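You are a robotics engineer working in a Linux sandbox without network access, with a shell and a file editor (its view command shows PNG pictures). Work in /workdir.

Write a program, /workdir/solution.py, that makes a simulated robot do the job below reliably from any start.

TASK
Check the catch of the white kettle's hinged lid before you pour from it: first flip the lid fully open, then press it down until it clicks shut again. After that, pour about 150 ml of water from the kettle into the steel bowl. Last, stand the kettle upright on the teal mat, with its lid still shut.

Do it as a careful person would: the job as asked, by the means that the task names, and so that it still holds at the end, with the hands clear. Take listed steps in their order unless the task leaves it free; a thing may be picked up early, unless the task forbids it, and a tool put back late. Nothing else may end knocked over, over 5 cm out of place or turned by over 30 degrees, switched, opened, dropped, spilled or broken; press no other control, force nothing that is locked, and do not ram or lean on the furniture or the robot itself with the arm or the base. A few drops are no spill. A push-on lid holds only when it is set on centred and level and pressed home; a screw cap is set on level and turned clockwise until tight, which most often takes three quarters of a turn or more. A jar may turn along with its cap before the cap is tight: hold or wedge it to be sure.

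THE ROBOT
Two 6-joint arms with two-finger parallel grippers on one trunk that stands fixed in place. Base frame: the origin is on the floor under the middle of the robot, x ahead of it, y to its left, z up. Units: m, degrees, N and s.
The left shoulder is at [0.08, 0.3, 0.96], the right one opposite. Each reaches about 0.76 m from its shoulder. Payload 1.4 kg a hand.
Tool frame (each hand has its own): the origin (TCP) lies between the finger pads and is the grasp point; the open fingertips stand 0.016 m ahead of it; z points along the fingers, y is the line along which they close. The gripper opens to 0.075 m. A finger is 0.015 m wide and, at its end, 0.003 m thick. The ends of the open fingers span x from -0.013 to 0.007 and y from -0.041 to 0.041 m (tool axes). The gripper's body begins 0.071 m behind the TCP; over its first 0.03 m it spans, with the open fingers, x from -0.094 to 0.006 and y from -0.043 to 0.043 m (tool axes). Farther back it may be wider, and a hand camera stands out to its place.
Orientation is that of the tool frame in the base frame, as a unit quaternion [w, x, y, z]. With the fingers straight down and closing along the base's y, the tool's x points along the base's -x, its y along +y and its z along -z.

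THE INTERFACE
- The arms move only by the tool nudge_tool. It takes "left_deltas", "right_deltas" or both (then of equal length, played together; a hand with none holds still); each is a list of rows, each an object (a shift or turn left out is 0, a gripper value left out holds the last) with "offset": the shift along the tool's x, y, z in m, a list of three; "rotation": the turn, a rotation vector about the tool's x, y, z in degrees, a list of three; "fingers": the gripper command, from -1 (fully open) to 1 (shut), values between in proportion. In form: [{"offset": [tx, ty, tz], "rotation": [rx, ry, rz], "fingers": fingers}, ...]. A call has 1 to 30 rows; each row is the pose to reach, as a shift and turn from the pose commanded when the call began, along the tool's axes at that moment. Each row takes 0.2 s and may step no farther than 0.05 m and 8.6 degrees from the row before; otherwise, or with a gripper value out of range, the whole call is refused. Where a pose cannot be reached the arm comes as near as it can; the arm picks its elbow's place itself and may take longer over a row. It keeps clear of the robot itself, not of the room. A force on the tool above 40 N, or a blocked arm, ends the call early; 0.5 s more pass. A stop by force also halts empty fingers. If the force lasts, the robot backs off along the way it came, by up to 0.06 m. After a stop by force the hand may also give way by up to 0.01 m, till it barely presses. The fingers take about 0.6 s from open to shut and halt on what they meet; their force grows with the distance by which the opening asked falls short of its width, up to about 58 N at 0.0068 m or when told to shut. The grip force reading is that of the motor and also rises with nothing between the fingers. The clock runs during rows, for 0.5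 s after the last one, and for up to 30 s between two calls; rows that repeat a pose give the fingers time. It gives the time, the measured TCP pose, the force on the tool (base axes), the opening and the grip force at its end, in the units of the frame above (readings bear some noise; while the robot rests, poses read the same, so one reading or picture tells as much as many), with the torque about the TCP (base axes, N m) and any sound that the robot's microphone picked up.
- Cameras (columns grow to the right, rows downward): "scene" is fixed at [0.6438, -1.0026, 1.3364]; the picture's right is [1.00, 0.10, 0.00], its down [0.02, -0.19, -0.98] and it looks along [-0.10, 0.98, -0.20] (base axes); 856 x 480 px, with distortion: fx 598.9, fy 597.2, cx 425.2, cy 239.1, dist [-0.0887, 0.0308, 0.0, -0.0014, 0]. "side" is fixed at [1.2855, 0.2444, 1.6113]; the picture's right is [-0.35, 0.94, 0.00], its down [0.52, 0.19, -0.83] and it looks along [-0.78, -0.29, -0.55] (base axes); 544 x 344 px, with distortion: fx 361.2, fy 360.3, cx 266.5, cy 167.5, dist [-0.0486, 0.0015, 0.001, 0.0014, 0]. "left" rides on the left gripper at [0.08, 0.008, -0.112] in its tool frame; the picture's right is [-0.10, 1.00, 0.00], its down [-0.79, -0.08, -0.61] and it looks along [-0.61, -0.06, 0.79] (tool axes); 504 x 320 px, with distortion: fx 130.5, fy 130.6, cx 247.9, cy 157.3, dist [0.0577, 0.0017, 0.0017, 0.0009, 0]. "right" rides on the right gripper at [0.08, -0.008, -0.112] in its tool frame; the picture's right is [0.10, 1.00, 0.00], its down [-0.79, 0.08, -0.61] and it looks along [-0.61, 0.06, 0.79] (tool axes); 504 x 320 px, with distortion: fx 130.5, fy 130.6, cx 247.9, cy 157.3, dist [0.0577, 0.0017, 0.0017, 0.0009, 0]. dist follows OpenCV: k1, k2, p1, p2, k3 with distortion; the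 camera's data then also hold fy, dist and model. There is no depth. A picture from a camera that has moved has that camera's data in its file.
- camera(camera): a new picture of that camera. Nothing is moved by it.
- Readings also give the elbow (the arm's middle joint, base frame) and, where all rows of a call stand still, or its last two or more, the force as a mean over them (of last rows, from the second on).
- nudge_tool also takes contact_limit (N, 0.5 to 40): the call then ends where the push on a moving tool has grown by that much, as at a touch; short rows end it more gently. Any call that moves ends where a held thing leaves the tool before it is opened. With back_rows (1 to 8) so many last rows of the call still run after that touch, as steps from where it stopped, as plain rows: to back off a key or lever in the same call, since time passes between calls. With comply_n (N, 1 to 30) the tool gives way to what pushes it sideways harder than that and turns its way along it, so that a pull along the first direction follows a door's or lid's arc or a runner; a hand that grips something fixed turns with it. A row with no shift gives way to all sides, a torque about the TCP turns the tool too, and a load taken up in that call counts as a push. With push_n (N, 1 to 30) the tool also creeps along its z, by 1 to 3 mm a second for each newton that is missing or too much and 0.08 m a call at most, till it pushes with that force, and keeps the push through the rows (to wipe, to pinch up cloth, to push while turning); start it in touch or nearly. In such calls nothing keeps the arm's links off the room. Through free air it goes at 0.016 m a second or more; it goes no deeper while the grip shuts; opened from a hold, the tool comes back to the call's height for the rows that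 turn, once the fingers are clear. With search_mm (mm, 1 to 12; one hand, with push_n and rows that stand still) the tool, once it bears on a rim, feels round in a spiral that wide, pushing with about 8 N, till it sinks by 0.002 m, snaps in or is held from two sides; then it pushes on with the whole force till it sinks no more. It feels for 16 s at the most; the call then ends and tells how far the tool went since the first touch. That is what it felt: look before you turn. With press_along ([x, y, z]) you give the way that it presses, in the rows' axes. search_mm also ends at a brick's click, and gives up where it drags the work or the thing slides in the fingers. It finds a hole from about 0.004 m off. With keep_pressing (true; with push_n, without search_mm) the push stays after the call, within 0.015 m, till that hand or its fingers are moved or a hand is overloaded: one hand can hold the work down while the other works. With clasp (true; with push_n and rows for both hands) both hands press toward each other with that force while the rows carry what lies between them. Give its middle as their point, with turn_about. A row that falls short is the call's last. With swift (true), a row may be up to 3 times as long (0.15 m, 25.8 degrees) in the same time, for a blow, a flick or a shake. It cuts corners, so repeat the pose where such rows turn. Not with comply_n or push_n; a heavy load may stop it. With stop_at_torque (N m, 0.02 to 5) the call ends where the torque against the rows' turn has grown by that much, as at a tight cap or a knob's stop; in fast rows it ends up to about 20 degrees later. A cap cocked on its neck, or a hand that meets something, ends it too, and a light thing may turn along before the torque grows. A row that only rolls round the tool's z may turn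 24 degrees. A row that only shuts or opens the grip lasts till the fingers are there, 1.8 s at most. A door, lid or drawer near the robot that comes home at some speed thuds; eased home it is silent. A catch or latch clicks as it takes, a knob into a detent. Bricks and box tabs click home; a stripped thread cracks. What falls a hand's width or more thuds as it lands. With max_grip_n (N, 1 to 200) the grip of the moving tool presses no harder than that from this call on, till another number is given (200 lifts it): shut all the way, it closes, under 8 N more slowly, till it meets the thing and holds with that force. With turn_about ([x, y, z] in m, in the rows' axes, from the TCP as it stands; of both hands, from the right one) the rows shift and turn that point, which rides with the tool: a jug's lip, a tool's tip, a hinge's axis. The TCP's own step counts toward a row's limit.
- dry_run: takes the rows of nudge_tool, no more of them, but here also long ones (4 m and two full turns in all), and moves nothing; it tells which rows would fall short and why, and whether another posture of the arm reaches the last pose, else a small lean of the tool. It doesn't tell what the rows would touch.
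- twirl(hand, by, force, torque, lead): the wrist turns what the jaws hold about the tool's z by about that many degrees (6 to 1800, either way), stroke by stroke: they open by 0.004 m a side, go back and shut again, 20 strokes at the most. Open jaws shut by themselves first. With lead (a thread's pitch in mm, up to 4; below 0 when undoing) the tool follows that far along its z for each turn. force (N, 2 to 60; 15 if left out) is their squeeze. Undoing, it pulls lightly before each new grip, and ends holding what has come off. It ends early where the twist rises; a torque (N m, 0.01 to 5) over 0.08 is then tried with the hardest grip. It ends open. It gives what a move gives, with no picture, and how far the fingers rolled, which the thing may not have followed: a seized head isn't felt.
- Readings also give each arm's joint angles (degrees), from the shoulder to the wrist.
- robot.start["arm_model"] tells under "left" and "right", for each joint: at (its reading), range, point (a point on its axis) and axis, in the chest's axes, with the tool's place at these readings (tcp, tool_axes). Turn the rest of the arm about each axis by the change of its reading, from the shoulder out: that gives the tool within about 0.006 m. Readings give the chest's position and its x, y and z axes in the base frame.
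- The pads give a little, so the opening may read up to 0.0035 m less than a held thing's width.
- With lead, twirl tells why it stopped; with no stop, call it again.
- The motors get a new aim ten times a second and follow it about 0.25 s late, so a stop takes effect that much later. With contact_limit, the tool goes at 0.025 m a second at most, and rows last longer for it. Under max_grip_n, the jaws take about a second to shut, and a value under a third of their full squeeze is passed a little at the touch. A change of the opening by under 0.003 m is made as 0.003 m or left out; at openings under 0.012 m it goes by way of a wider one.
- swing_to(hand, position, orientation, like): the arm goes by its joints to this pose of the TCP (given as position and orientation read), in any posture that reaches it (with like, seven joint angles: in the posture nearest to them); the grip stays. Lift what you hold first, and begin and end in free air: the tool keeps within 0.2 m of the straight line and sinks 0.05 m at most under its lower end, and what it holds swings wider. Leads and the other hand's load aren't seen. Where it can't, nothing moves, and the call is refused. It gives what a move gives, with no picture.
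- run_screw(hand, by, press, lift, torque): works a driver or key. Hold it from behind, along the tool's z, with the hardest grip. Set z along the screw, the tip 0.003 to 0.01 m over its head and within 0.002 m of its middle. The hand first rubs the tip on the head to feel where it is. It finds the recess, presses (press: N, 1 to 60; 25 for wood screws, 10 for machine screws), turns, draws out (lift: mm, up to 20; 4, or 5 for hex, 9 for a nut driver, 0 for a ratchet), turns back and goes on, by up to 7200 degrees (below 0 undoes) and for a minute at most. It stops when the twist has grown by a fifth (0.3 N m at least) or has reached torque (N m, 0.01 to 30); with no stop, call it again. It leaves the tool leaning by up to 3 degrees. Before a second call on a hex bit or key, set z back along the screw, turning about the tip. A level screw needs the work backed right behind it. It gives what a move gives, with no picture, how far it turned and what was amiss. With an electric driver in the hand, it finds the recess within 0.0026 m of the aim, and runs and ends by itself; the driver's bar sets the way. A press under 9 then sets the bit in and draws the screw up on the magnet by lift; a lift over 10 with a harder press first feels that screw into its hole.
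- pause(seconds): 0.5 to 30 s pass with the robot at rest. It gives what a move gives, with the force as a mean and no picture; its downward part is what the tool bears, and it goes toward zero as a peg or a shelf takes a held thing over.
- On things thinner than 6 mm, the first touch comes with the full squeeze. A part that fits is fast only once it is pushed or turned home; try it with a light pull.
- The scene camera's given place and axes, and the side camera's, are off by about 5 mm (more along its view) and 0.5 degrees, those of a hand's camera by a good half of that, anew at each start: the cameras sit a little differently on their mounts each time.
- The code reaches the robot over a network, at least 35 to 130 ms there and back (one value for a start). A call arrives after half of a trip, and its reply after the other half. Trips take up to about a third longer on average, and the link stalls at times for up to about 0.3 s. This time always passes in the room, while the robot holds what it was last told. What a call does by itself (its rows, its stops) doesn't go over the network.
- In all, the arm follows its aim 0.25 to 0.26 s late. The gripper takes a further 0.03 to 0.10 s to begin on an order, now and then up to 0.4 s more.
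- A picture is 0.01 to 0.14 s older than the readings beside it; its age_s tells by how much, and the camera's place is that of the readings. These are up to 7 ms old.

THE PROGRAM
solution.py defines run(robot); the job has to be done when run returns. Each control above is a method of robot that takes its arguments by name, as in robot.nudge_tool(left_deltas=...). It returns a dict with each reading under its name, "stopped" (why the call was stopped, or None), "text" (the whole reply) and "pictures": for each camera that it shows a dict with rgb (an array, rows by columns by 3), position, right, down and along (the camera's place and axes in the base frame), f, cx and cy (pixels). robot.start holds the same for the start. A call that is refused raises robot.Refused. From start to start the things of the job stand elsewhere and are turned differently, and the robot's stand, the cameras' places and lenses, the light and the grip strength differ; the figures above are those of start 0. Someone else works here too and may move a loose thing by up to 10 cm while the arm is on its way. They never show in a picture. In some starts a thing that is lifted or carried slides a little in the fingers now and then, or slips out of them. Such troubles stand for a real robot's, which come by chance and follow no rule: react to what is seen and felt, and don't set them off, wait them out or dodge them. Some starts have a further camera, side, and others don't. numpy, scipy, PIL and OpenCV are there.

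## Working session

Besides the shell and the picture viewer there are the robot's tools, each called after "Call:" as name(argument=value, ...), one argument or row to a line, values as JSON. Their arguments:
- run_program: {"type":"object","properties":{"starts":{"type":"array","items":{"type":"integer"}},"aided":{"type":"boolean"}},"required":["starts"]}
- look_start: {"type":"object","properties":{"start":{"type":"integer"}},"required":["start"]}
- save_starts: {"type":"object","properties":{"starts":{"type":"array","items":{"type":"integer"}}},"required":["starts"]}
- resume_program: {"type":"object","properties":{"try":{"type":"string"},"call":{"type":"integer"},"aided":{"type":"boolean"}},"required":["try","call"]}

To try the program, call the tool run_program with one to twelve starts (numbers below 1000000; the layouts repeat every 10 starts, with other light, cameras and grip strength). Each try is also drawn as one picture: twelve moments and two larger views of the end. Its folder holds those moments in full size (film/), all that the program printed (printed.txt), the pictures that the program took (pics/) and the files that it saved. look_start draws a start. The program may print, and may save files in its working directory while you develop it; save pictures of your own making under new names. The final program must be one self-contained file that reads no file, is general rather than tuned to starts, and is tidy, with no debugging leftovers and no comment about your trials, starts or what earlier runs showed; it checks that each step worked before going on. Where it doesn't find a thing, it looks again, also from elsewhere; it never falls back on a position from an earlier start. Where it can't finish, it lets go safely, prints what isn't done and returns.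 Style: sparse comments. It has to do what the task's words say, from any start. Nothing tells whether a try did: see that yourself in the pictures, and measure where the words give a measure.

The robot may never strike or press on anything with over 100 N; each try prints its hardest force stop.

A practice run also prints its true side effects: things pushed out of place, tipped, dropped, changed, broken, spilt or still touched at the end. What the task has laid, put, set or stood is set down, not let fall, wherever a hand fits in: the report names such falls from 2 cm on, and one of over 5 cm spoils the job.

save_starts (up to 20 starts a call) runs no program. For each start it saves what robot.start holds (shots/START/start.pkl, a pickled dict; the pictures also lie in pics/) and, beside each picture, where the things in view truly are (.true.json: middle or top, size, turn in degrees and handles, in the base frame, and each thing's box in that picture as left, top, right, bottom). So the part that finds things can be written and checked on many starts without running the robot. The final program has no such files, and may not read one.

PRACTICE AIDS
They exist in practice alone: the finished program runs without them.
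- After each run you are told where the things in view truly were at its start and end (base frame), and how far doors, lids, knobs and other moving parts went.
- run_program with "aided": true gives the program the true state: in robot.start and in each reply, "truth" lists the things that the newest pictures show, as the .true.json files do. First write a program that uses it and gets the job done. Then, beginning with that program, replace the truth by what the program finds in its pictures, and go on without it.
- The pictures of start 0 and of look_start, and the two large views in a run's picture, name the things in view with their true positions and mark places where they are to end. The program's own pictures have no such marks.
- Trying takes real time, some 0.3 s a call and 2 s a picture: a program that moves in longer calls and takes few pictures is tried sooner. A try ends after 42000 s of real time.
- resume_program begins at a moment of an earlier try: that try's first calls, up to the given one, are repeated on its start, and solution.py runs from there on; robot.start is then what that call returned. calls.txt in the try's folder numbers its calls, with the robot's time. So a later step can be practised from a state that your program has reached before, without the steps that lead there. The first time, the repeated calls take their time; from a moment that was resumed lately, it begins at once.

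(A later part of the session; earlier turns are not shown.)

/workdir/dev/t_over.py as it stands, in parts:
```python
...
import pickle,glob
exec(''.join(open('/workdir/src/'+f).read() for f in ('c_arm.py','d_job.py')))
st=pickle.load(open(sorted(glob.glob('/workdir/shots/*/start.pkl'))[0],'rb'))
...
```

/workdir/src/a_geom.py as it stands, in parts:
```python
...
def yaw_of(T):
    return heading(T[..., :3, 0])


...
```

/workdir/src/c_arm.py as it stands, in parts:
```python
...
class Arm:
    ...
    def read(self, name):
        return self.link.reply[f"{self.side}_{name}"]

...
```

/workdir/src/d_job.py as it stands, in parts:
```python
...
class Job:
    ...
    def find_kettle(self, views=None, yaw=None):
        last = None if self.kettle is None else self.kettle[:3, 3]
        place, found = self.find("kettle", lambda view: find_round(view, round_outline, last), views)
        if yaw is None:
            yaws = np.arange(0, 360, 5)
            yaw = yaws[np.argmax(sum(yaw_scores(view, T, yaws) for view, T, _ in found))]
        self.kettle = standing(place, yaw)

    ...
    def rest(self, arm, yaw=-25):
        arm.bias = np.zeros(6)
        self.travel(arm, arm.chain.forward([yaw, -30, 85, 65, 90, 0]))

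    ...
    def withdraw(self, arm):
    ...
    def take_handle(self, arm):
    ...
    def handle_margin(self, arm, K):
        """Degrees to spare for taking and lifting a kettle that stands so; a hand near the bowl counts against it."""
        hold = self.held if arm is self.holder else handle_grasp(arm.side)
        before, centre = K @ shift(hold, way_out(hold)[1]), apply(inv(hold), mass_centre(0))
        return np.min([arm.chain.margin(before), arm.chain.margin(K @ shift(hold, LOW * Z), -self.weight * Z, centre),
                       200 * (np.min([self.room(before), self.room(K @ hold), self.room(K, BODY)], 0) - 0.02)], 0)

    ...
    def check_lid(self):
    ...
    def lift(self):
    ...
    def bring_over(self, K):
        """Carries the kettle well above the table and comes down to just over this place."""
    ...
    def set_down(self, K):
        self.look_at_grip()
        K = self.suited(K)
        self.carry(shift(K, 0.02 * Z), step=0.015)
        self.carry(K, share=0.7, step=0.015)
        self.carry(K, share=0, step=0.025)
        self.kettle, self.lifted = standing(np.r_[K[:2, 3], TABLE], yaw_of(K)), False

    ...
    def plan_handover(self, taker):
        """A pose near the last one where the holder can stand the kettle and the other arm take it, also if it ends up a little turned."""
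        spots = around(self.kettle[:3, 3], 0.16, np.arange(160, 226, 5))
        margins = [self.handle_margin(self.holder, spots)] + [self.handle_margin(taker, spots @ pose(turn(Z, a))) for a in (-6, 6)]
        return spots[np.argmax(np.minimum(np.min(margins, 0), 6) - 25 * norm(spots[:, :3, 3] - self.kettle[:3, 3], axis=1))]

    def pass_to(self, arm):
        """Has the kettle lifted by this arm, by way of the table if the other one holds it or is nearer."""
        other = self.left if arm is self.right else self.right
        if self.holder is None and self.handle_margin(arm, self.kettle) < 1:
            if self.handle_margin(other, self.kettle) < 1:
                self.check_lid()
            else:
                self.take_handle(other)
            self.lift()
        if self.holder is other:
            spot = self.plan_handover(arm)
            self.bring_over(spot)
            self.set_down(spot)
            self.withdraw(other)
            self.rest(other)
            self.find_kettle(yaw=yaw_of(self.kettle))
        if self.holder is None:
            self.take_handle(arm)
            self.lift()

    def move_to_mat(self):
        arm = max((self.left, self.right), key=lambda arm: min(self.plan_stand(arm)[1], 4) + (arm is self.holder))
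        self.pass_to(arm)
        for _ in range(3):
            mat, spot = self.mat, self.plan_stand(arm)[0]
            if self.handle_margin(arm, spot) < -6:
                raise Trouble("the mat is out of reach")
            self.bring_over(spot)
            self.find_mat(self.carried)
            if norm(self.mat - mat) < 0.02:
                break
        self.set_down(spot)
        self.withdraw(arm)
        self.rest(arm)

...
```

```bash
cd /workdir/src; cat b_see.py; cat x_log.py x_dry.py x_wet.py x_slip.py
```

```text
# ---- seeing: known outlines are fitted to the edges in a picture

class View:
    """A picture with its camera; T takes camera coordinates to the base frame."""

    def __init__(self, picture):
        self.rgb = np.asarray(picture["rgb"], np.float32)[..., :3]
        axes = np.array([picture["right"], picture["down"], picture["along"]], float).T
        self.T = pose(Rotation.from_matrix(axes).as_matrix(), picture["position"])
        self.focal = np.array([picture["f"], picture.get("fy", picture["f"])])
        self.centre = np.array([picture["cx"], picture["cy"]])
        self.distortion = picture.get("dist", [0] * 5)
        self.size = np.array(self.rgb.shape[1::-1])
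        gray = cv2.GaussianBlur(self.rgb.mean(2), (0, 0), 0.6)
        self.gray = gray / np.float32(np.percentile(gray, 90))
        self.mask = np.zeros(gray.shape, np.uint8)

    def project(self, P):
        P = (P - self.T[:3, 3]) @ self.T[:3, :3]
        x, y = np.moveaxis(P[..., :2] / np.maximum(P[..., 2:], 1e-3), -1, 0)
        k1, k2, p1, p2, k3 = self.distortion
        r2 = np.minimum(x * x + y * y, 9 if k1 > 0 else 2.5)
        k = 1 + r2 * (k1 + r2 * (k2 + r2 * k3))
        bent = [x * k + 2 * p1 * x * y + p2 * (r2 + 2 * x * x), y * k + p1 * (r2 + 2 * y * y) + 2 * p2 * x * y]
        return np.stack(bent, -1) * self.focal + self.centre

    def shows(self, P):
        uv = self.project(P)
        ahead = (P - self.T[:3, 3]) @ self.T[:3, 2] > 0.02
        return ahead & np.all((uv > 3) & (uv < self.size - 4), -1) & (sample(self.mask, uv) == 0)

    def hide(self, P):
        hull = cv2.convexHull(self.project(P).round().astype(np.int32))
        cv2.fillConvexPoly(self.mask, hull, 255)
        cv2.polylines(self.mask, [hull], True, 255, 8)

    def hide_gripper(self, tool, opening):
        blocks = [[(x, y, z) for x in (-0.094, 0.006) for y in (-0.045, 0.045) for z in (-0.097, -0.069)],
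                  [0.03 * e + (-0.044, 0, z) for e in radial(np.arange(0, 360, 20)) for z in (-0.09, -0.14)]]
        finger = np.array([(0.003, 0, 0.017), (-0.011, 0, 0.017), (0.003, 0.004, 0.017), (-0.011, 0.004, 0.017),
                           (0.008, 0, -0.07), (0.008, 0.028, -0.065), (-0.09, 0, -0.06), (-0.09, 0.025, -0.06)])
        blocks += [(finger + opening / 2 * Y) * [1, s, 1] for s in (1, -1)]
        for block in blocks:
            self.hide(apply(tool, block))


def sample(image, uv):
    flat = np.asarray(uv, np.float32).reshape(-1, 2)
    grid = np.concatenate([flat, np.zeros((1024 - len(flat) % 1024, 2), np.float32)]).reshape(-1, 1024, 2)
    values = cv2.remap(image, grid, None, cv2.INTER_LINEAR, borderMode=cv2.BORDER_REPLICATE)
    return values.reshape((-1,) + image.shape[2:])[:len(flat)].reshape(uv.shape[:-1] + image.shape[2:])


def edges(points, across, polarity):
    """Outline samples as rows: point, direction across the edge, and 1 if brighter that way, -1 if darker, else 0."""
    return np.column_stack([points, unit(np.broadcast_to(across, points.shape)), np.full(len(points), polarity)])


def ring(radius, height, eye, polarity, toward, angles):
    """A level circle; toward is the way across it, as a radial and an upward part."""
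    e = radial(angles)
    points = e * radius + height * Z
    across = np.cross(np.cross(Z, e), eye - points)
    return edges(points, across * np.sign(np.sum(across * (toward[0] * e + toward[1] * Z), 1, keepdims=True) + 1e-12), polarity)


def limb(r, z, eye, polarity, centre=np.zeros(3)):
    """The silhouette of a body of revolution with this profile."""
    eye = eye - centre
    nr, nz = unit(np.column_stack([np.gradient(z), -np.gradient(r)])).T
    cos = (nr * r + nz * (z - eye[2])) / (nr * norm(eye[:2]) + 1e-9)
    r, z, nr, nz, cos = (v[np.abs(cos) < 1, None] for v in (r, z, nr, nz, cos))
    sides = [radial(heading(eye) + s * np.degrees(np.arccos(cos[:, 0]))) for s in (1, -1)]
    return np.concatenate([edges(e * r + z * Z + centre, e * nr + nz * Z, polarity) for e in sides])


def tube(line, radius, eye):
    along, sight = unit(np.gradient(line, axis=0)), eye - line
    toward = sight - along * np.sum(sight * along, 1, keepdims=True)
    distance = norm(toward, axis=1, keepdims=True)
    sideways, k = unit(np.cross(along, sight)), np.minimum(radius / distance, 0.9)
    keep = distance[:, 0] > 1.5 * radius
    normals = [s * np.sqrt(1 - k * k) * sideways + k * toward / distance for s in (1, -1)]
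    return np.concatenate([edges((line + radius * n)[keep], n[keep], 1) for n in normals])


def handle_line():
    corners = np.array([(0.063, 0, 0.177), (0.1194, 0, 0.1824), (0.1288, 0, 0.0489), (0.076, 0, 0.034)])
    t = np.linspace(0, 1, 6)[:, None]
    upper, lower = [(1 - t) ** 2 * c * unit(a - b) + t * t * c * unit(d - b) + b
                    for a, b, d, c in [(*corners[:3], 0.034), (*corners[1:], 0.028)]]
    return np.concatenate([np.linspace(corners[0], upper[0], 12)[:-1], upper, np.linspace(upper[-1], lower[0], 14)[1:-1],
                           lower, np.linspace(lower[-1], corners[3], 5)[1:-1]])


HANDLE = handle_line()
SHELL = np.array([r * e + z * Z for e in radial(np.arange(0, 360, 30)) for r, z in ((0.08, 0), (0.07, 0.1), (0.06, 0.2))])


def wall(z):
    return np.polyval(np.polyfit([0.02, 0.1, 0.18], [0.0776, 0.0703, 0.0606], 2), z)


def unhidden(E, eye, handle):
    P = E[:, :3]
    sight = unit(eye - P)
    Q = P[:, None] + sight[:, None] * np.arange(0.006, 0.2, 0.006)[:, None]
    r, z = norm(Q[..., :2], axis=-1), Q[..., 2]
    hidden = np.any((z > 0.001) & (z < 0.209 - 0.012 * (r / 0.058) ** 2) & (r < wall(np.clip(z, 0.02, 0.18)) - 0.0015), 1)
    if handle:
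        v = HANDLE - P[:, None]
        t = np.sum(v * sight[:, None], 2)
        hidden |= np.any((t > 0.012) & (np.sum(v * v, 2) - t * t < 0.0102 ** 2), 1)
    return E[~hidden]


def round_parts(eye, step, gap):
    """The kettle's wall, foot and lid, leaving out this many degrees to both sides of the spout."""
    angles = np.arange(0, 360, step)
    top = angles[(np.abs(angles - 180) >= gap) & (np.abs(wrap(angles)) >= gap / 2)]
    z, dome, e = np.arange(0.025, 0.166, step * 0.0016), np.linspace(1, 0.1, 30), radial(top)
    sight = eye - (0.0579 * e + 0.2 * Z)
    far = (np.sum(sight * e, 1) < 0) & (np.sum(sight * (0.42 * e + Z), 1) > 0)
    return [limb(wall(z), z, eye, 0), ring(0.0792, 0, eye, 1, (1, -1), angles), ring(0.0776, 0.0134, eye, 1, (0, 1), angles),
            ring(0.0583, 0.193, eye, -1, (0, 1), top), ring(0.0579, 0.2, eye, 1, (1, 1), top)[far],
            limb(0.0579 * dome, 0.2104 - 0.0104 * dome ** 2, eye, 1)]


def round_outline(eye):
    return unhidden(np.concatenate(round_parts(eye, 9, 0)), eye, False)


def kettle_outline(eye):
    head, z = np.radians(np.linspace(-80, 85, 12)), np.linspace(0.04, 0.143, 10)
    parts = round_parts(eye, 5, 40) + [tube(HANDLE[:14], 0.0114, eye), tube(HANDLE[14:], 0.0108, eye)]
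    parts.append(limb(0.0117 * np.cos(head) ** 0.6, KNOB[2] + 0.0049 * np.sin(head), eye, 1, KNOB * X))
    for e, s in ((radial(-113.1), -1), (radial(-92.5), 1)):  # the sides of the gauge
        if unit(eye - 0.07 * e - 0.1 * Z) @ e > 0.35:
            parts.append(edges(np.outer(wall(z) + 0.0005, e) + np.outer(z, Z), s * np.cross(Z, e), 1))
    return unhidden(np.concatenate(parts), eye, True)


def bowl_outline(eye):
    angles, z = np.arange(0, 360, 5), np.linspace(0.002, 0.11, 24)
    r = np.interp(z, [0, 0.012, 0.03, 0.042, 0.055, 0.07, 0.085, 0.1, 0.112],
                  [0.0563, 0.0696, 0.0882, 0.0986, 0.1065, 0.1128, 0.1172, 0.1195, 0.1207])
    facing = radial(angles) @ radial(heading(eye))
    return np.concatenate([ring(BOWL_RADIUS, 0.1235, eye, 0, (1, 0), angles), limb(r, z, eye, 0),
                           ring(0.1229, 0.12, eye, 0, (1, 0), angles[facing < 0.3]), ring(0.0563, 0, eye, 0, (1, 0), angles[facing > 0.6])])


def mat_outline(eye):
    return np.concatenate([edges(n * MAT_HALF + np.outer(np.linspace(-0.075, 0.075, 16), np.cross(Z, n))
                                 + Z * MAT_HEIGHT * (eye @ n < MAT_HALF), n, -1) for n in radial(np.arange(4) * 90)])


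def finger_outline(eye, opening):
    back = np.linspace(0.003, 0.06, 22)
    outer = np.column_stack([0.002 + 0.1 * back, np.interp(back, [0, 0.0205, 0.066], [0.0052, 0.0074, 0.0209]), 0.016 - back])
    inner = np.column_stack([-0.0085 - 0.75 * back, 0.0003 + 0.03 * back, 0.016 - back])[1:-3]
    lines = [((line + opening / 2 * Y) * [1, s, 1], s * out) for s in (1, -1) for line, out in ((outer, 1), (inner, -1))]
    return np.concatenate([edges(P, sign * np.cross(eye - P, np.gradient(P, axis=0)), 1) for P, sign in lines])


def match(view, T, outline, reach):
    """Looks across each sample in view for an edge. Gives the points, the normals in the picture,
    the edges' offsets and the offsets to be tolerated (pixels), and the edges' strengths."""
    E = outline(apply(inv(T), view.T[:3, 3]))
    E = E[view.shows(apply(T, E[:, :3]))]
    P = apply(T, E[:, :3])
    uv = view.project(P)
    per_metre = (view.project(P + 1e-4 * E[:, 3:6] @ T[:3, :3].T) - uv) / 1e-4 + 1e-9
    n = unit(per_metre)
    slack = np.hypot(0.65, 0.0005 * norm(per_metre, axis=1))
    steps = np.arange(-reach - 1.5, reach + 1.51, 0.5)
    grid = uv[:, None, None] + steps[:, None, None] * n[:, None, None] + np.array([[-1], [0], [1]]) * (n[:, ::-1] * [1, -1])[:, None, None]
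    line = sample(view.gray, grid).mean(2)
    g = line[:, 4:] - line[:, :-4]
    g = np.where(E[:, 6:] == 0, np.abs(g), g * E[:, 6:])
    left, g, right, steps = g[:, :-2], g[:, 1:-1], g[:, 2:], steps[3:-3]
    peak = (g >= right) & (g > left)
    best = np.arange(len(P)), np.argmax(np.where(peak, np.minimum(g, 0.2) * np.exp(-0.7 * (steps / reach) ** 2), -1), 1)
    offset = steps[best[1]] + 0.25 * np.clip((left - right) / (left - 2 * g + right - 1e-9), -1, 1)[best]
    return P, n, offset, slack, (np.clip((g - 0.015) / 0.07, 0, 1) * peak)[best]


def fit(view, outline, prior, spread, reaches, pivot=(0, 0, 0.1)):
    """Refines a pose, whose spread is given in its own axes (m, degrees). Gives it with the share of the outline found."""
    spread = np.array(spread) * np.r_[1, 1, 1, np.radians([1, 1, 1])]

    def at(x):
        return prior @ pose(p=pivot) @ pose(Rotation.from_rotvec(x[3:]).as_matrix(), x[:3]) @ inv(pose(p=pivot))

    x = np.zeros(6)
    for reach in reaches:
        P, n, offset, slack, strength = match(view, at(x), outline, reach)
        if len(P) < 20:
            return at(x), 0
        own, uv = apply(inv(at(x)), P), view.project(P)
        J = np.stack([np.sum((view.project(apply(at(x + d), own)) - uv) * n, 1) / 1e-5 for d in np.eye(6) * 1e-5], 1)
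        step = np.zeros(6)
        for scale in np.array([0.8, 0.5, 0.3, 0.3]) * reach:
            weight = 0.15 * strength / slack ** 2 / (1 + ((offset - J @ step) / np.maximum(scale, slack)) ** 2) ** 2
            step = np.linalg.solve((J.T * weight) @ J + np.diag(spread ** -2), (J.T * weight) @ offset - x / spread ** 2)
        x = x + step
    return at(x), np.mean(strength * np.exp(-0.5 * ((offset - J @ step) / slack) ** 2))


def best_of(fits):
    return max(fits, key=lambda f: f[1])


def yaw_scores(view, T, yaws):
    """How well the kettle's outline agrees with the picture when it is turned about the axis of T."""
    scores = []
    for yaw in yaws:
        _, _, offset, slack, strength = match(view, T @ standing((0, 0, 0), yaw - yaw_of(T)), kettle_outline, 4)
        scores.append(np.sum(strength * np.exp(-0.1 * (offset / slack) ** 2) - 0.35))
    return np.array(scores)


PLACES = np.array([(x, y, TABLE) for x in np.arange(0.3, 0.95, 0.008) for y in np.arange(-0.6, 0.6, 0.008)])
CORNERS = np.array([(0, 0, 0)] + [(x, y, z) for x in (-1, 1) for y in (-1, 1) for z in (-1, 1)])
FIXED_SPREAD = [0.02, 0.02, 0.012, 0.5, 0.5, 8]
HAND_SPREAD = [0.015, 0.015, 0.015, 3, 3, 4]
GRIP_SPREAD = [0.004, 0.004, 0.015, 5, 5, 8]
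MOUNT_SPREAD = [0.005, 0.004, 0.005, 0.3, 0.3, 0.3]


def find_near(view, K):
    """Finds the kettle in a hand camera's picture, searching ever farther round where it is expected."""
    T, score = fit(view, kettle_outline, K, HAND_SPREAD, (6, 4, 3, 3, 3))
    for size, reaches in ((0.011, (12, 8, 6, 4, 3, 3)), (0.024, (24, 16, 12, 8, 6, 4, 3, 3))):
        if score < 0.66:
            T, score = best_of([(T, score)] + [fit(view, kettle_outline, K @ pose(p=size * d), HAND_SPREAD, reaches) for d in CORNERS])
    fits = [fit(view, kettle_outline, T @ standing((0, 0, 0), a), HAND_SPREAD, (8, 5, 3, 3)) for a in range(-18, 19, 6)]
    return max(fits, key=lambda f: yaw_scores(view, f[0], [yaw_of(f[0])])[0] - 0.4 * abs(wrap(yaw_of(f[0]) - yaw_of(T))))


def find_held(view, K, pivot):
    """Finds the kettle in the hand, where it may have slid along its handle and swung about the fingers."""
    T, score = fit(view, kettle_outline, K, GRIP_SPREAD, (8, 6, 4, 3, 3, 3), pivot)
    for size in (1, 1.75, 2.5, 3.25):
        if score < 0.5:
            starts = [K @ about(pivot, X, size * a) @ about(pivot, Z, size * b) @ pose(p=size * d * Z)
                      for a in (-7, 0, 7) for b in (-9, 0, 9) for d in (-0.016, -0.008, 0.004)]
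            found = best_of([fit(view, kettle_outline, start, GRIP_SPREAD, (16, 12, 8, 6, 4, 3), pivot) for start in starts])[0]
            T, score = best_of([(T, score), fit(view, kettle_outline, found, GRIP_SPREAD, (6, 4, 3, 3), pivot)])
    return T, score


def find_round(view, outline, last=None):
    """Searches the table for an upright body of revolution, unless it still stands about where it was last."""
    if last is not None:
        T, score = fit(view, outline, pose(p=last), FIXED_SPREAD, (12, 8, 6, 4, 3, 2))
        if score > 0.5:
            return T, score
    eye = view.T[:3, 3] - PLACES
    E = outline(np.array([np.median(norm(eye[:, :2], axis=1)), 0, eye[0, 2]]))
    T = standing(PLACES, heading(eye))
    P = apply(T, E[:, :3])
    uv = view.project(P)
    n = unit(view.project(apply(T, E[:, :3] + 1e-4 * E[:, 3:6])) - uv + 1e-12)
    soft = np.log(cv2.GaussianBlur(view.gray, (0, 0), 1.8) + 0.15)
    slope = sample(np.dstack([cv2.Sobel(soft, -1, 1, 0), cv2.Sobel(soft, -1, 0, 1)]) / 8, uv)
    across, along = np.sum(slope * n, -1), np.abs(np.sum(slope * n[..., ::-1] * [1, -1], -1))
    evidence = np.where(E[:, 6] == 0, (np.abs(across) - 0.7 * along) / 0.03, (across * E[:, 6] - 0.7 * along) / 0.08)
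    score = np.mean(np.clip(evidence, -0.3, 1) * view.shows(P), 1)
    fits = []
    for _ in range(4):
        place = PLACES[np.argmax(score)]
        score[norm(PLACES - place, axis=1) < 0.04] = -1
        fits.append(fit(view, outline, pose(p=place), FIXED_SPREAD, (6, 4, 3, 2, 2)))
    return best_of(fits)


def find_mat(view, kettle):
    r, g, b = [c / np.median(c) for c in cv2.GaussianBlur(view.rgb, (0, 0), 0.7).transpose(2, 0, 1)]
    view = copy.deepcopy(view)
    view.gray = np.clip(((g + b) / 2 - r - np.abs(g - b)) / (g + b + 0.1), 0, 0.3).astype(np.float32) * 1.5
    view.hide(apply(kettle, SHELL))
    teal = ((sample(view.gray, view.project(PLACES)) > 0.2) & view.shows(PLACES)).reshape(-1, 150).astype(np.float32)
    if teal.sum() < 12:
        return np.eye(4), 0
    near = PLACES[(teal.ravel() > 0) & (norm(PLACES - PLACES[np.argmax(cv2.blur(teal, (23, 23)))], axis=1) < 0.2)]
    centres = [near[:, :2].mean(0), cv2.minEnclosingCircle(near[:, :2].astype(np.float32))[0], kettle[:2, 3]]
    starts = [standing(np.r_[centre, TABLE], yaw) for yaw in range(0, 90, 15) for centre in centres]
    return best_of([fit(view, mat_outline, T, [0.03, 0.03, 0.002, 0.3, 0.3, 15], (12, 8, 6, 4, 3, 2), (0, 0, 0)) for T in starts])


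# ======== dev only
import time, pickle, sys, traceback
np.set_printoptions(precision=4, suppress=True, linewidth=200)
T0 = time.time(); SHOTS = []; TRUTH = {}
def f(v, n=3): return np.array2string(np.asarray(v, float), precision=n, floatmode='fixed', suppress_small=True)
def tstr():
    s = ''
    if 'kettle lid' in TRUTH: s += f" lid {TRUTH['kettle lid']['now']} {TRUTH['kettle lid']['centre']}"
    if 'kettle' in TRUTH: k = TRUTH['kettle']; s += f" yaw {k['yaw']} tilt {k['tilt']} foot {k['foot_top_z'][0]}"
    return s
def say(link, *a): print(f"[{link.reply['time_s']:6.1f} {time.time()-T0:5.0f} #{getattr(link,'n',0)}]", *a, flush=True)
_call = Link.call
def call(self, name, **kw):
    r = _call(self, name, **kw); self.n = getattr(self, 'n', 0) + 1
    ex = [l for l in r['text'].split('\n') if l and not l.startswith(('left_', 'right_', 'time_s', 'chest', 'left joints', 'right joints', 'stops so far'))]
    if ex: say(self, '>>', name, ex)
    return r
Link.call = call
def view(self, camera):
    r = self.robot.camera(camera=camera); self.n = getattr(self, 'n', 0) + 1
    TRUTH.clear(); TRUTH.update({t['name']: t for t in r.get('truth') or []}); self.last = dict(camera=camera, n=self.n, truth=r.get('truth'))
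    return View(r['pictures'][camera])
Link.view = view
_near = find_near
def find_near(*a):
    r = _near(*a); BEST[0] = r[1]; return r
_fit = fit; BEST = [0]
def fit(*a, **k):
    r = _fit(*a, **k); BEST[0] = max(BEST[0], r[1] * (a[3] is not MOUNT_SPREAD)); return r
def wrapm(cls, name, after):
    old = getattr(cls, name)
    def new(self, *a, **k):
        BEST[0] = 0
        try: r = old(self, *a, **k)
        except Trouble as e:
            say(self.link, 'TROUBLE in', name, e, 'best', round(BEST[0], 2), tstr()); raise
        after(self, r, *a, **k); return r
    setattr(cls, name, new)
def keep(self, arm, K, prior, tag):
    SHOTS.append(dict(self.link.last, tool=arm.now, gap=arm.opening, K=K, prior=prior, tag=tag)); pickle.dump(SHOTS, open('shots.pkl', 'wb'))
def a_sight(self, T, arm, K, *a, **k):
    keep(self, arm, T, K, 'sight'); say(self.link, '   mount', f(arm.mount[0][:3, 3] * 1000, 1), round(arm.mount[1], 2), 'knob', f(apply(inv(arm.now) @ T, KNOB) * 1000, 1), arm.opening); rel = inv(T) @ arm.now
    say(self.link, '  sight', arm.side[0], round(BEST[0], 2), 'K', f(T[:3, 3]), 'yaw', round(yaw_of(T)), 'up', f(T[:2, 2], 2), 'tool', f(rel[:3, 3]), tstr())
wrapm(Job, 'sight', a_sight)
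def a_grip(self, r):
    arm = self.holder; K = arm.now @ inv(self.held); keep(self, arm, K, K, 'grip'); K = self.carried
    say(self.link, '  grip' if r else '  OFF unseen grip', arm.side[0], round(BEST[0], 2), arm.opening, 'held', f(self.held[:3, 3]), f(self.held[:3, 2], 2), 'com', f(apply(inv(self.held), [0.008, 0, 0.08]), 4), 'K', f(K[:3, 3]), 'up', f(K[:3, 2], 2), 'W', round(self.weight, 2), tstr())
wrapm(Job, 'look_at_grip', a_grip)
wrapm(Job, 'find', lambda self, r, name, *a: say(self.link, 'find', name, f(r[0]), f([x[2] for x in r[1]], 2), tstr() if name == 'kettle' else [t['centre'] for n, t in TRUTH.items() if n.endswith(name)]))
wrapm(Job, 'find_kettle', lambda self, r, *a, **k: say(self.link, '   yaw', round(yaw_of(self.kettle))))
wrapm(Job, 'plan_stroke', lambda self, r, K: say(self.link, 'stroke', r[0], round(wrap(r[1])), round(r[2]), f(r[3]), 'margin', round(self.working_margin(K))))
wrapm(Job, 'check_grip', lambda *a: None)
wrapm(Arm, 'calibrate', lambda self, *a: say(self.link, 'calibrated', f(self.error, 1)))
wrapm(Job, 'plan_pour', lambda self, r: say(self.link, 'pour az', r))
wrapm(Job, 'plan_stand', lambda self, r, arm: say(self.link, 'stand', arm.side, round(yaw_of(r[0])), round(r[1], 1)))
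def peek(self, tag):
    self.link.view('scene'); L, R = self.left, self.right
    say(self.link, tag, 'gaps', L.opening, R.opening, 'errL', f((L.now - L.goal)[:3, 3] * 1000, 0), 'errR', f((R.now - R.goal)[:3, 3] * 1000, 0), 'F', f(L.force, 0), f(R.force, 0), tstr())
wrapm(Job, 'pull_catch', lambda self, r: peek(self, 'popped'))
wrapm(Job, 'swing_lid', lambda self, r, K, knob, to: peek(self, f'swung {to} est {r:.1f}'))
wrapm(Job, 'press_lid', lambda self, r: peek(self, 'pressed'))
_over = Job.bring_over
def bring_over(self, K): _over(self, K); self.link.view('scene'); say(self.link, 'over', f(K[:3, 3]), 'carried', f(self.carried[:3, 3]), tstr())
Job.bring_over = bring_over
for _n in ('take_knob', 'take_handle', 'lift', 'set_down', 'withdraw', 'pass_to', 'bring_over', 'check_lid', 'start_over', 'move_to_mat', 'come_back', 'pour', 'stand_on_mat'):
    wrapm(Job, _n, lambda self, r, *a, _n=_n: say(self.link, '==', _n, 'gaps', self.left.opening, self.right.opening))
wrapm(Job, 'off_centre', lambda self, r: say(self.link, 'OFF', round(r, 3)))
_go = Arm.go
def go(self, *t, **k):
    _go(self, *t, **k)
    if k.get('force') is not None and len(t) == 1 and not k.get('step', 0) == 0.045:
        q = self.chain.inverse(self.now)
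        say(self.link, '     go', self.side[0], 'F', round(self.force[2], 1), 'at', f(self.now[:3, 3], 4), 'err', f((self.now - self.goal)[:3, 3] * 1000, 0), 'lag', f(q - self.chain.inverse(self.command), 1), self.opening)
Arm.go = go
_run = run
def run(robot):
    import io
    real = sys.stdout; buf = open('log.txt', 'w', buffering=1); sys.stdout = buf
    try: _run(robot)
    finally:
        sys.stdout = real; buf.close()
        print(''.join(l[:110].rstrip() + '\n' for l in open('log.txt') if any(k in l for k in ('Trying', 'Not done', 'WEIGH', 'DOSE', 'DISC', 'Done', 'OFF'))), end='')
ENTRY_TILT = SAFE_TILT = 45
def dose(self, azimuth, wanted):
    arm = self.holder; C = arm.command; r = []
    for i in range(8):
        arm.hop(shift(C, 0.007 * (-1) ** i * Z)); r.append(arm.load(arm.point))
    say(self.link, 'WEIGH', f(r, 2), round(np.mean(r[2:]), 2)); self.look_at_grip(); self.poured = 150
Job.dose = dose
_add = Flow.add; JOB = []; BOBS = []
def add(self, load, tilt, side, seconds):
    _add(self, load, tilt, side, seconds); job = JOB[0]; arm = job.holder; q = arm.chain.inverse(arm.now)
    BOBS.append(dict(t=job.link.time, load=load, tilt=tilt, side=side, seconds=seconds, q=q, cmd=arm.chain.inverse(arm.command), held=job.held, joints=arm.read('joint angles'), force=arm.read('wrist_force'), moment=arm.read('moment'), error=arm.error))
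    pickle.dump(BOBS, open('bobs.pkl', 'wb'))
    say(job.link, f'   bob {side:2d} tilt {tilt:5.1f} load {load:6.2f} poured {self.poured:4.0f} freed {self.freed:4.0f} lag', f(q - BOBS[-1]['cmd'], 2), 'q', f(q, 0))
Flow.add = add
_init = Job.__init__
def init(self, robot): _init(self, robot); JOB.append(self)
Job.__init__ = init
wrapm(Job, 'dose', lambda self, r, az, wanted: print(f"DOSE {self.poured:.0f} ml, weight {self.weight:.2f}, max tilt {max(b['tilt'] for b in BOBS):.1f}, bobs {len(BOBS)}, real {time.time() - T0:.0f}"))
def disc_pose(job, arm):
    rng = np.random.default_rng(0); n = 60000
    q = np.column_stack([heading(job.bowl - arm.chain.base) + rng.uniform(-20, 20, n), rng.uniform(-10, 60, n), rng.uniform(42, 120, n), rng.uniform(-40, 80, n), 90 + rng.uniform(-25, 25, n), rng.choice([-112, 112], n)])
    T = arm.chain.forward(q); eye = apply(T, (0.08, 0, -0.112)); d = job.bowl - eye
    along = T[:, :3, :3] @ np.array([-0.61, 0, 0.79]); tip = unit(T[:, :3, 3] - eye)
    room = clearance(T, HAND, job.bowl, BOWL_RADIUS, BOWL_HEIGHT)
    ok = (room > 0.03) & (np.abs(np.sum(d * T[:, :3, 1], 1)) < 1.0 * np.sum(d * along, 1)) & (np.abs(np.sum(d * np.cross(along, T[:, :3, 1]), 1)) < 0.55 * np.sum(d * along, 1)) & (np.sum(unit(d) * tip, 1) < 0.94) & (norm(d[:, :2], axis=1) < 0.09) & (clearance(T, HAND, job.kettle[:3, 3], 0.13, 0.23) > 0.03)
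    i = np.argmin(np.where(ok, norm(d, axis=1), 9)); return T[i], norm(d[i]) if ok[i] else 9
_stand = Job.stand_on_mat
def stand_on_mat(self):
    _stand(self); arm = self.right
    T, d = disc_pose(self, arm)
    if d < 1:
        self.travel(arm, arm.as_read(T)); arm.view(); say(self.link, 'DISC', self.link.n, f(self.bowl), round(d, 2))
Job.stand_on_mat = stand_on_mat
RNG = np.random.default_rng(); DUE = [None, 0, 0]
_lift = Job.lift
def lift(self):
    if DUE[1] < 2 and (self.poured > 0 or RNG.random() < 0.3):
        late = self.poured > 0 and RNG.random() < 0.4
        DUE[0], DUE[2] = (int(RNG.integers(9, 14)), RNG.uniform(0.0245, 0.027)) if late else (int(RNG.integers(4, 7)), RNG.uniform(0.03, 0.044))
    _lift(self)
Job.lift = lift
_hop = Arm.hop
def hop(self, T):
    _hop(self, T)
    if DUE[0] is not None and self.opening < 0.024:
        DUE[0] -= 1
        if DUE[0] <= 0:
            DUE[0] = None; DUE[1] += 1; gap = DUE[2]; key = self.side + '_deltas'; z = self.now[2, 3]
            self.link.call('nudge_tool', **{key: [{'fingers': 1 - 2 * gap / 0.075}, {'fingers': 1}]})
            _hop(self, T); say(self.link, 'OFF injected', round(gap, 3), 'at', round(z, 3), self.opening)
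Arm.hop = hop
```

```bash
cd /workdir/src; python3 - <<'E'
s=open('d_job.py').read()
old=s[s.index("        if self.holder is None and self.handle_margin(arm, self.kettle) < 1:\n            if self.handle_margin(other"):s.index("    def move_to_mat")]
new='''        if self.holder is None and max(self.handle_margin(arm, self.kettle), self.handle_margin(other, self.kettle)) < 1:
            self.check_lid()
        if self.holder is None:
            self.take_handle(arm if self.handle_margin(arm, self.kettle) >= 1 else other)
        if not self.lifted:
            self.lift()
        if self.holder is other:
            spot = self.plan_handover(arm)
            self.bring_over(spot)
            self.set_down(spot)
            self.withdraw(other)
            self.rest(other)
            self.find_kettle(yaw=yaw_of(self.kettle))
            self.take_handle(arm)
            self.lift()

'''
s=s.replace(old,new)
open('d_job.py','w').write(s)
E
cd /workdir/runs; ls -d 046*; grep -v "     go\|mount" 046_start104/log.txt | cut -c1-200 | head -120
```

```text
046_start100
046_start101
046_start103
046_start104
046_start106
046_start107
046_start108
046_start109
046_start142
046_start165
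046_start173
046_start215
[   0.0     0 #0] == withdraw gaps 0.075 0.075
[   2.4     2 #1] == withdraw gaps 0.075 0.075
[   4.8     7 #3] find bowl [ 0.501 -0.350  0.900] [0.78] [[0.51, -0.353, 0.962]]
[   4.8     7 #3] find kettle [0.480 0.026 0.900] [0.48]  lid -0.0 [0.493, 0.021, 1.099] yaw -109.0 tilt 0 foot 0.9
[   4.8     7 #3]    yaw -110
[   4.8     7 #3] == start_over gaps 0.075 0.075
[   9.9    12 #5]   sight l 0.79 K [0.485 0.034 0.891] yaw -108 up [ 0.04 -0.00] tool [-0.005 -0.070  0.287]  lid -0.0 [0.493, 0.021, 1.099] yaw -109.0 tilt 0 foot 0.9
[   9.9    13 #6] find kettle [0.480 0.027 0.900] [0.48]  lid -0.0 [0.493, 0.021, 1.099] yaw -109.0 tilt 0 foot 0.9
[   9.9    13 #6]    yaw -108
[   9.9    13 #6] stroke 20 -55 -110 [-0.046  0.015  0.000] margin -108
[  13.4    16 #8]   sight l 0.76 K [0.485 0.027 0.895] yaw -108 up [0.05 0.01] tool [-0.011 -0.013  0.259]  lid -0.0 [0.493, 0.021, 1.099] yaw -109.0 tilt 0 foot 0.9
[  14.7    17 #10]   sight l 0.75 K [0.484 0.027 0.895] yaw -108 up [0.05 0.01] tool [-0.009 -0.010  0.257]  lid -0.0 [0.493, 0.021, 1.099] yaw -109.0 tilt 0 foot 0.9
[  17.5    20 #14]   sight l 0.61 K [0.496 0.029 0.896] yaw -113 up [0.02 0.01] tool [-0.002 -0.011  0.231]  lid -0.0 [0.493, 0.021, 1.099] yaw -109.0 tilt 0 foot 0.9
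[  19.8    22 #17]   sight l 0.72 K [0.497 0.031 0.894] yaw -109 up [0.01 0.00] tool [-0.006 -0.008  0.223]  lid -0.0 [0.493, 0.021, 1.099] yaw -109.0 tilt 0 foot 0.9
[  23.6    27 #21]   sight l 0.74 K [0.497 0.031 0.894] yaw -109 up [0.02 0.00] tool [-0.006 -0.008  0.219]  lid 0.0 [0.494, 0.021, 1.099] yaw -110.0 tilt 0 foot 0.9
[  23.6    27 #21] == take_knob gaps 0.0228 0.075
[  33.2    42 #25] == withdraw gaps 0.0488 0.075
[  36.0    46 #27]   sight l 0.87 K [0.435 0.041 0.889] yaw 155 up [ 0.07 -0.02] tool [ 0.079 -0.009  0.293]  lid -0.0 [0.441, 0.034, 1.099] yaw 156.0 tilt 0 foot 0.9
[  36.0    47 #28] find kettle [0.432 0.031 0.900] [0.44]  lid -0.0 [0.441, 0.034, 1.099] yaw 156.0 tilt 0 foot 0.9
[  36.0    47 #28]    yaw 155
[  36.0    47 #28] stroke 30 34 -60 [0.000 0.036 0.000] margin 4
[  39.0    51 #30]   sight l 0.8 K [0.443 0.042 0.896] yaw 155 up [ 0.02 -0.01] tool [-0.007  0.004  0.257]  lid -0.0 [0.441, 0.034, 1.099] yaw 156.0 tilt 0 foot 0.9
[  40.0    53 #32]   sight l 0.79 K [0.443 0.043 0.896] yaw 155 up [ 0.02 -0.01] tool [-0.003  0.005  0.259]  lid -0.0 [0.441, 0.034, 1.099] yaw 156.0 tilt 0 foot 0.9
[  42.7    56 #36]   sight l 0.72 K [0.442 0.043 0.896] yaw 155 up [ 0.03 -0.02] tool [-0.003  0.005  0.236]  lid -0.0 [0.441, 0.034, 1.099] yaw 156.0 tilt 0 foot 0.9
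[  44.5    59 #39]   sight l 0.71 K [0.442 0.043 0.896] yaw 157 up [ 0.03 -0.02] tool [-0.003  0.005  0.220]  lid -0.0 [0.441, 0.034, 1.099] yaw 156.0 tilt 0 foot 0.9
[  48.1    66 #43]   sight l 0.67 K [0.443 0.044 0.895] yaw 157 up [ 0.04 -0.03] tool [-0.002  0.005  0.221]  lid 0.0 [0.441, 0.034, 1.099] yaw 156.0 tilt 0 foot 0.9
[  48.1    66 #43] == take_knob gaps 0.0228 0.075
[  55.4    78 #47] == withdraw gaps 0.0488 0.075
[  58.0    82 #49]   sight l 0.86 K [0.432 0.073 0.889] yaw 100 up [0.03 0.01] tool [0.032 0.055 0.297]  lid -0.0 [0.437, 0.073, 1.099] yaw 103.0 tilt 0 foot 0.9
[  58.0    83 #50] find kettle [0.425 0.076 0.900] [0.54]  lid -0.0 [0.437, 0.073, 1.099] yaw 103.0 tilt 0 foot 0.9
[  58.0    83 #50]    yaw 100
[  58.0    83 #50] stroke 45 29 40 [0.000 0.000 0.000] margin -25
[  60.1    85 #52]   sight l 0.79 K [0.431 0.078 0.895] yaw 102 up [ 0.04 -0.00] tool [-0.004  0.007  0.260]  lid -0.0 [0.437, 0.073, 1.099] yaw 103.0 tilt 0 foot 0.9
[  61.2    87 #54]   sight l 0.83 K [0.430 0.077 0.895] yaw 102 up [ 0.04 -0.01] tool [-0.001  0.002  0.261]  lid -0.0 [0.437, 0.073, 1.099] yaw 103.0 tilt 0 foot 0.9
[  63.1    89 #57]   sight l 0.85 K [0.431 0.076 0.895] yaw 102 up [0.04 0.00] tool [-0.005  0.005  0.236]  lid -0.0 [0.437, 0.073, 1.099] yaw 103.0 tilt 0 foot 0.9
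[  64.2    91 #59]   sight l 0.82 K [0.432 0.078 0.895] yaw 102 up [ 0.04 -0.00] tool [-0.005  0.006  0.225]  lid -0.0 [0.437, 0.073, 1.099] yaw 103.0 tilt 0 foot 0.9
[  67.8    96 #63]   sight l 0.78 K [0.432 0.078 0.895] yaw 102 up [ 0.04 -0.01] tool [-0.006  0.003  0.222]  lid -0.0 [0.437, 0.073, 1.099] yaw 103.0 tilt 0 foot 0.9
[  67.8    96 #63] == take_knob gaps 0.023 0.075
[  74.0   107 #67] == withdraw gaps 0.0488 0.075
[  76.9   111 #69]   sight l 0.84 K [0.427 0.085 0.889] yaw 138 up [ 0.07 -0.02] tool [0.075 0.026 0.291]  lid -0.0 [0.435, 0.077, 1.099] yaw 137.0 tilt 0 foot 0.9
[  76.9   112 #70] find kettle [0.422 0.084 0.900] [0.56]  lid -0.0 [0.435, 0.077, 1.099] yaw 137.0 tilt 0 foot 0.9
[  76.9   112 #70]    yaw 138
[  82.8   118 #73]   sight r 0.82 K [0.435 0.078 0.892] yaw 136 up [ 0.02 -0.04] tool [0.163 0.085 0.198]  lid -0.0 [0.435, 0.077, 1.099] yaw 137.0 tilt 0 foot 0.9
[  85.4   121 #76]   sight r 0.74 K [0.436 0.073 0.894] yaw 136 up [ 0.05 -0.02] tool [0.130 0.067 0.100]  lid -0.0 [0.435, 0.077, 1.099] yaw 137.0 tilt 0 foot 0.9
[  86.7   123 #78]   sight r 0.75 K [0.436 0.073 0.895] yaw 136 up [ 0.05 -0.02] tool [0.124 0.033 0.093]  lid -0.0 [0.435, 0.077, 1.099] yaw 137.0 tilt 0 foot 0.9
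[  87.9   124 #80]   sight r 0.74 K [0.434 0.072 0.896] yaw 134 up [ 0.06 -0.01] tool [ 0.125 -0.009  0.089]  lid -0.0 [0.435, 0.077, 1.099] yaw 137.0 tilt 0 foot 0.9
[  91.9   130 #85]   grip r 0.66 0.0212 held [ 0.126 -0.010  0.089] [ 0.03 -0.96 -0.27] com [ 0.0042 -0.1185 -0.0105] K [0.435 0.073 0.896] up [ 0.06 -0.02  1.00] W 11  lid -0.0 [0.436, 0.077, 1.099] 
[  91.9   130 #85] calibrated [ 1.9  0.0  0.7 -1.6  0.1 -2.7]
[  91.9   130 #85] == take_handle gaps 0.0488 0.0212
[  91.9   130 #86]   sight l 0.76 K [0.426 0.086 0.893] yaw 136 up [ 0.07 -0.02] tool [0.028 0.001 0.269]  lid -0.0 [0.436, 0.077, 1.099] yaw 136.0 tilt 0 foot 0.9
[  93.3   133 #88]   sight l 0.77 K [0.430 0.081 0.895] yaw 135 up [ 0.04 -0.00] tool [-0.004 -0.003  0.264]  lid -0.0 [0.436, 0.077, 1.099] yaw 136.0 tilt 0 foot 0.9
[  96.7   138 #93]   sight l 0.78 K [0.433 0.080 0.895] yaw 140 up [ 0.03 -0.00] tool [-0.004 -0.001  0.259]  lid -0.0 [0.436, 0.077, 1.099] yaw 136.0 tilt 0 foot 0.9
[  97.7   140 #95]   sight l 0.77 K [0.435 0.078 0.894] yaw 136 up [0.02 0.01] tool [-0.003  0.001  0.237]  lid -0.0 [0.436, 0.077, 1.099] yaw 136.0 tilt 0 foot 0.9
[  99.6   143 #98]   sight l 0.7 K [0.435 0.080 0.894] yaw 136 up [0.03 0.01] tool [-0.002  0.002  0.224]  lid -0.0 [0.436, 0.077, 1.099] yaw 136.0 tilt 0 foot 0.9
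[ 103.1   149 #102]   sight l 0.69 K [0.433 0.081 0.895] yaw 135 up [0.04 0.00] tool [-0.005 -0.001  0.222]  lid -0.0 [0.436, 0.077, 1.099] yaw 136.0 tilt 0 foot 0.9
[ 103.1   149 #102] == take_knob gaps 0.023 0.0212
[ 118.9   176 #121] popped gaps 0.0228 0.0212 errL [-3.  3. 11.] errR [ 5. -3. -1.] F [0. 0. 0.] [0. 0. 0.]  lid 22.3 [0.438, 0.075, 1.121] yaw 134.0 tilt 0 foot 0.9
[ 122.6   184 #124] swung 102 est 85.0 gaps 0.0232 0.0212 errL [ 6. -7.  6.] errR [ 0. -1. -4.] F [0. 0. 0.] [0. 0. 0.]  lid 82.0 [0.397, 0.117, 1.157] yaw 136.0 tilt 2 foot 0.897
[ 125.5   189 #126] swung -2 est 3.6 gaps 0.0232 0.0212 errL [ 1. -5.  5.] errR [ 2. -1. -1.] F [0. 0. 0.] [0. 0. 0.]  lid 3.3 [0.437, 0.074, 1.102] yaw 134.0 tilt 0 foot 0.9
[ 133.2   202 #133] == withdraw gaps 0.0228 0.0492
[ 138.3   211 #135] >> swing_to ['heard: click']
[ 140.7   217 #138] pressed gaps 0.0228 0.0492 errL [ 2. -5.  1.] errR [ 1. -1.  0.] F [0. 0. 0.] [0. 0. 0.]  lid 0.0 [0.437, 0.074, 1.099] yaw 134.0 tilt 0 foot 0.9
[ 143.8   221 #141] == withdraw gaps 0.0488 0.0492
[ 146.8   225 #142] == check_lid gaps 0.0488 0.0492
[ 151.2   231 #144]   sight r 0.82 K [0.437 0.075 0.891] yaw 135 up [ 0.02 -0.04] tool [0.164 0.086 0.201]  lid -0.0 [0.437, 0.074, 1.099] yaw 134.0 tilt 0 foot 0.9
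[ 153.9   235 #147]   sight r 0.76 K [0.437 0.071 0.894] yaw 134 up [ 0.05 -0.02] tool [0.128 0.069 0.099]  lid -0.0 [0.437, 0.074, 1.099] yaw 134.0 tilt 0 foot 0.9
[ 155.9   239 #150]   sight r 0.73 K [0.438 0.071 0.895] yaw 133 up [ 0.05 -0.02] tool [0.124 0.036 0.094]  lid -0.0 [0.437, 0.074, 1.099] yaw 134.0 tilt 0 foot 0.9
[ 157.2   241 #152]   sight r 0.69 K [0.439 0.073 0.896] yaw 133 up [ 0.04 -0.04] tool [ 0.126 -0.012  0.089]  lid -0.0 [0.437, 0.074, 1.099] yaw 134.0 tilt 0 foot 0.9
[ 158.6   245 #154]   grip r 0.66 0.0209 held [ 0.124 -0.014  0.090] [-0.01 -0.96 -0.27] com [ 0.0031 -0.1172 -0.0095] K [0.435 0.083 0.902] up [-0.00  0.00  1.00] W 11  lid -0.0 [0.437, 0.075, 1.099]
[ 158.6   245 #154] calibrated [ 2.0 -0.4  0.7 -0.6 -0.1 -1.8]
[ 158.6   245 #154] == take_handle gaps 0.0488 0.0209
[ 158.6   246 #155]   grip r 0.66 0.0209 held [ 0.124 -0.015  0.090] [-0.01 -0.96 -0.27] com [ 0.0030 -0.1171 -0.0096] K [0.430 0.083 0.900] up [ 0.01 -0.00  1.00] W 11  lid -0.0 [0.437, 0.075, 1.099]
[ 164.7   256 #163]   grip r 0.66 0.0212 held [ 0.124 -0.015  0.091] [-0.02 -0.96 -0.27] com [ 0.0058 -0.1169 -0.0094] K [0.430 0.086 0.948] up [ 0.03 -0.00  1.00] W 11  lid -0.0 [0.44, 0.079, 1.142] 
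[ 164.7   256 #163] == lift gaps 0.0488 0.0212
[ 164.7   257 #164]   grip r 0.68 0.0212 held [ 0.124 -0.015  0.091] [-0.02 -0.96 -0.27] com [ 0.0058 -0.1169 -0.0095] K [0.430 0.086 0.948] up [ 0.03 -0.00  1.00] W 11  lid -0.0 [0.44, 0.079, 1.142] 
[ 167.5   262 #168] find bowl [ 0.501 -0.351  0.900] [0.79] [[0.51, -0.353, 0.962]]
[ 167.5   263 #169]   grip r 0.63 0.0209 held [ 0.123 -0.015  0.093] [-0.02 -0.97 -0.26] com [ 0.0086 -0.1166 -0.0088] K [0.385 0.047 1.056] up [0.02 0.02 1.00] W 11  lid -0.0 [0.392, 0.047, 1.251] ya
[ 167.5   263 #169] pour az -100
[ 174.8   274 #178] find bowl [ 0.501 -0.351  0.900] [0.77] [[0.51, -0.353, 0.962]]
[ 174.8   275 #179]   grip r 0.65 0.0209 held [ 0.126 -0.013  0.092] [ 0.00 -0.97 -0.24] com [ 0.0081 -0.1183 -0.0100] K [ 0.541 -0.109  1.110] up [-0.12 -0.71  0.69] W 11  lid -0.0 [0.515, -0.257, 1.
[ 183.0   286 #188] WEIGH [11.60 10.94 10.86 11.36 10.95 11.01 10.94 11.17] 11.05
[ 183.0   286 #189]   grip r 0.69 0.0209 held [ 0.127 -0.010  0.092] [ 0.03 -0.97 -0.24] com [ 0.0093 -0.1190 -0.0104] K [ 0.544 -0.107  1.052] up [-0.12 -0.70  0.70] W 11  lid -0.0 [0.52, -0.254, 1.1
[ 191.9   300 #199] == come_back gaps 0.0488 0.0209
[ 191.9   300 #199] == pour gaps 0.0488 0.0209
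[ 191.9   302 #200] find mat [ 0.689 -0.049  0.900] [0.77] [[0.7, -0.058, 0.903]]
[ 191.9   302 #200] stand left -155 7.2
[ 191.9   302 #200] stand right 130 15.1
[ 191.9   302 #200] == pass_to gaps 0.0488 0.0209
[ 191.9   302 #200] stand right 130 15.1
[ 191.9   303 #201]   grip r 0.62 0.0209 held [ 0.125 -0.010  0.092] [ 0.03 -0.97 -0.24] com [ 0.0097 -0.1171 -0.0106] K [0.384 0.044 1.065] up [-0.01 -0.01  1.00] W 11  lid -0.0 [0.382, 0.042, 1.262]
[ 198.5   313 #209]   grip r 0.61 0.0209 held [ 0.126 -0.010  0.092] [ 0.04 -0.97 -0.23] com [ 0.0094 -0.1183 -0.0117] K [ 0.666 -0.062  1.015] up [-0.02 -0.00  1.00] W 11  lid -0.0 [0.663, -0.076, 1.
[ 200.3   317 #212] over [ 0.689 -0.049  0.906] carried [ 0.690 -0.049  0.967]  lid -0.0 [0.686, -0.062, 1.161] yaw 131.0 tilt 2 foot 0.957
[ 200.3   317 #212] == bring_over gaps 0.0488 0.0209
[ 200.3   318 #213] find mat [ 0.689 -0.051  0.900] [0.95] [[0.7, -0.058, 0.903]]
[ 200.3   319 #214]   grip r 0.6 0.0209 held [ 0.126 -0.009  0.092] [ 0.05 -0.97 -0.24] com [ 0.0101 -0.1181 -0.0112] K [ 0.690 -0.048  0.967] up [-0.02 -0.01  1.00] W 11  lid -0.0 [0.686, -0.062, 1.1
[ 208.2   329 #222] == set_down gaps 0.0488 0.0209
[ 212.2   333 #225] == withdraw gaps 0.0488 0.0488
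[ 216.2   336 #226] == move_to_mat gaps 0.0488 0.0488
[ 216.2   337 #227] find kettle [ 0.678 -0.057  0.900] [0.55]  lid -0.0 [0.687, -0.065, 1.105] yaw 131.0 tilt 0 foot 0.906
[ 216.2   337 #227]    yaw 130
[ 216.2   338 #227] find mat [ 0.689 -0.050  0.900] [0.95] [[0.7, -0.058, 0.903]]
[ 216.2   338 #227] OFF 0.013
[ 216.2   338 #227] == stand_on_mat gaps 0.0488 0.0488
Done, with about 150 ml poured.
```

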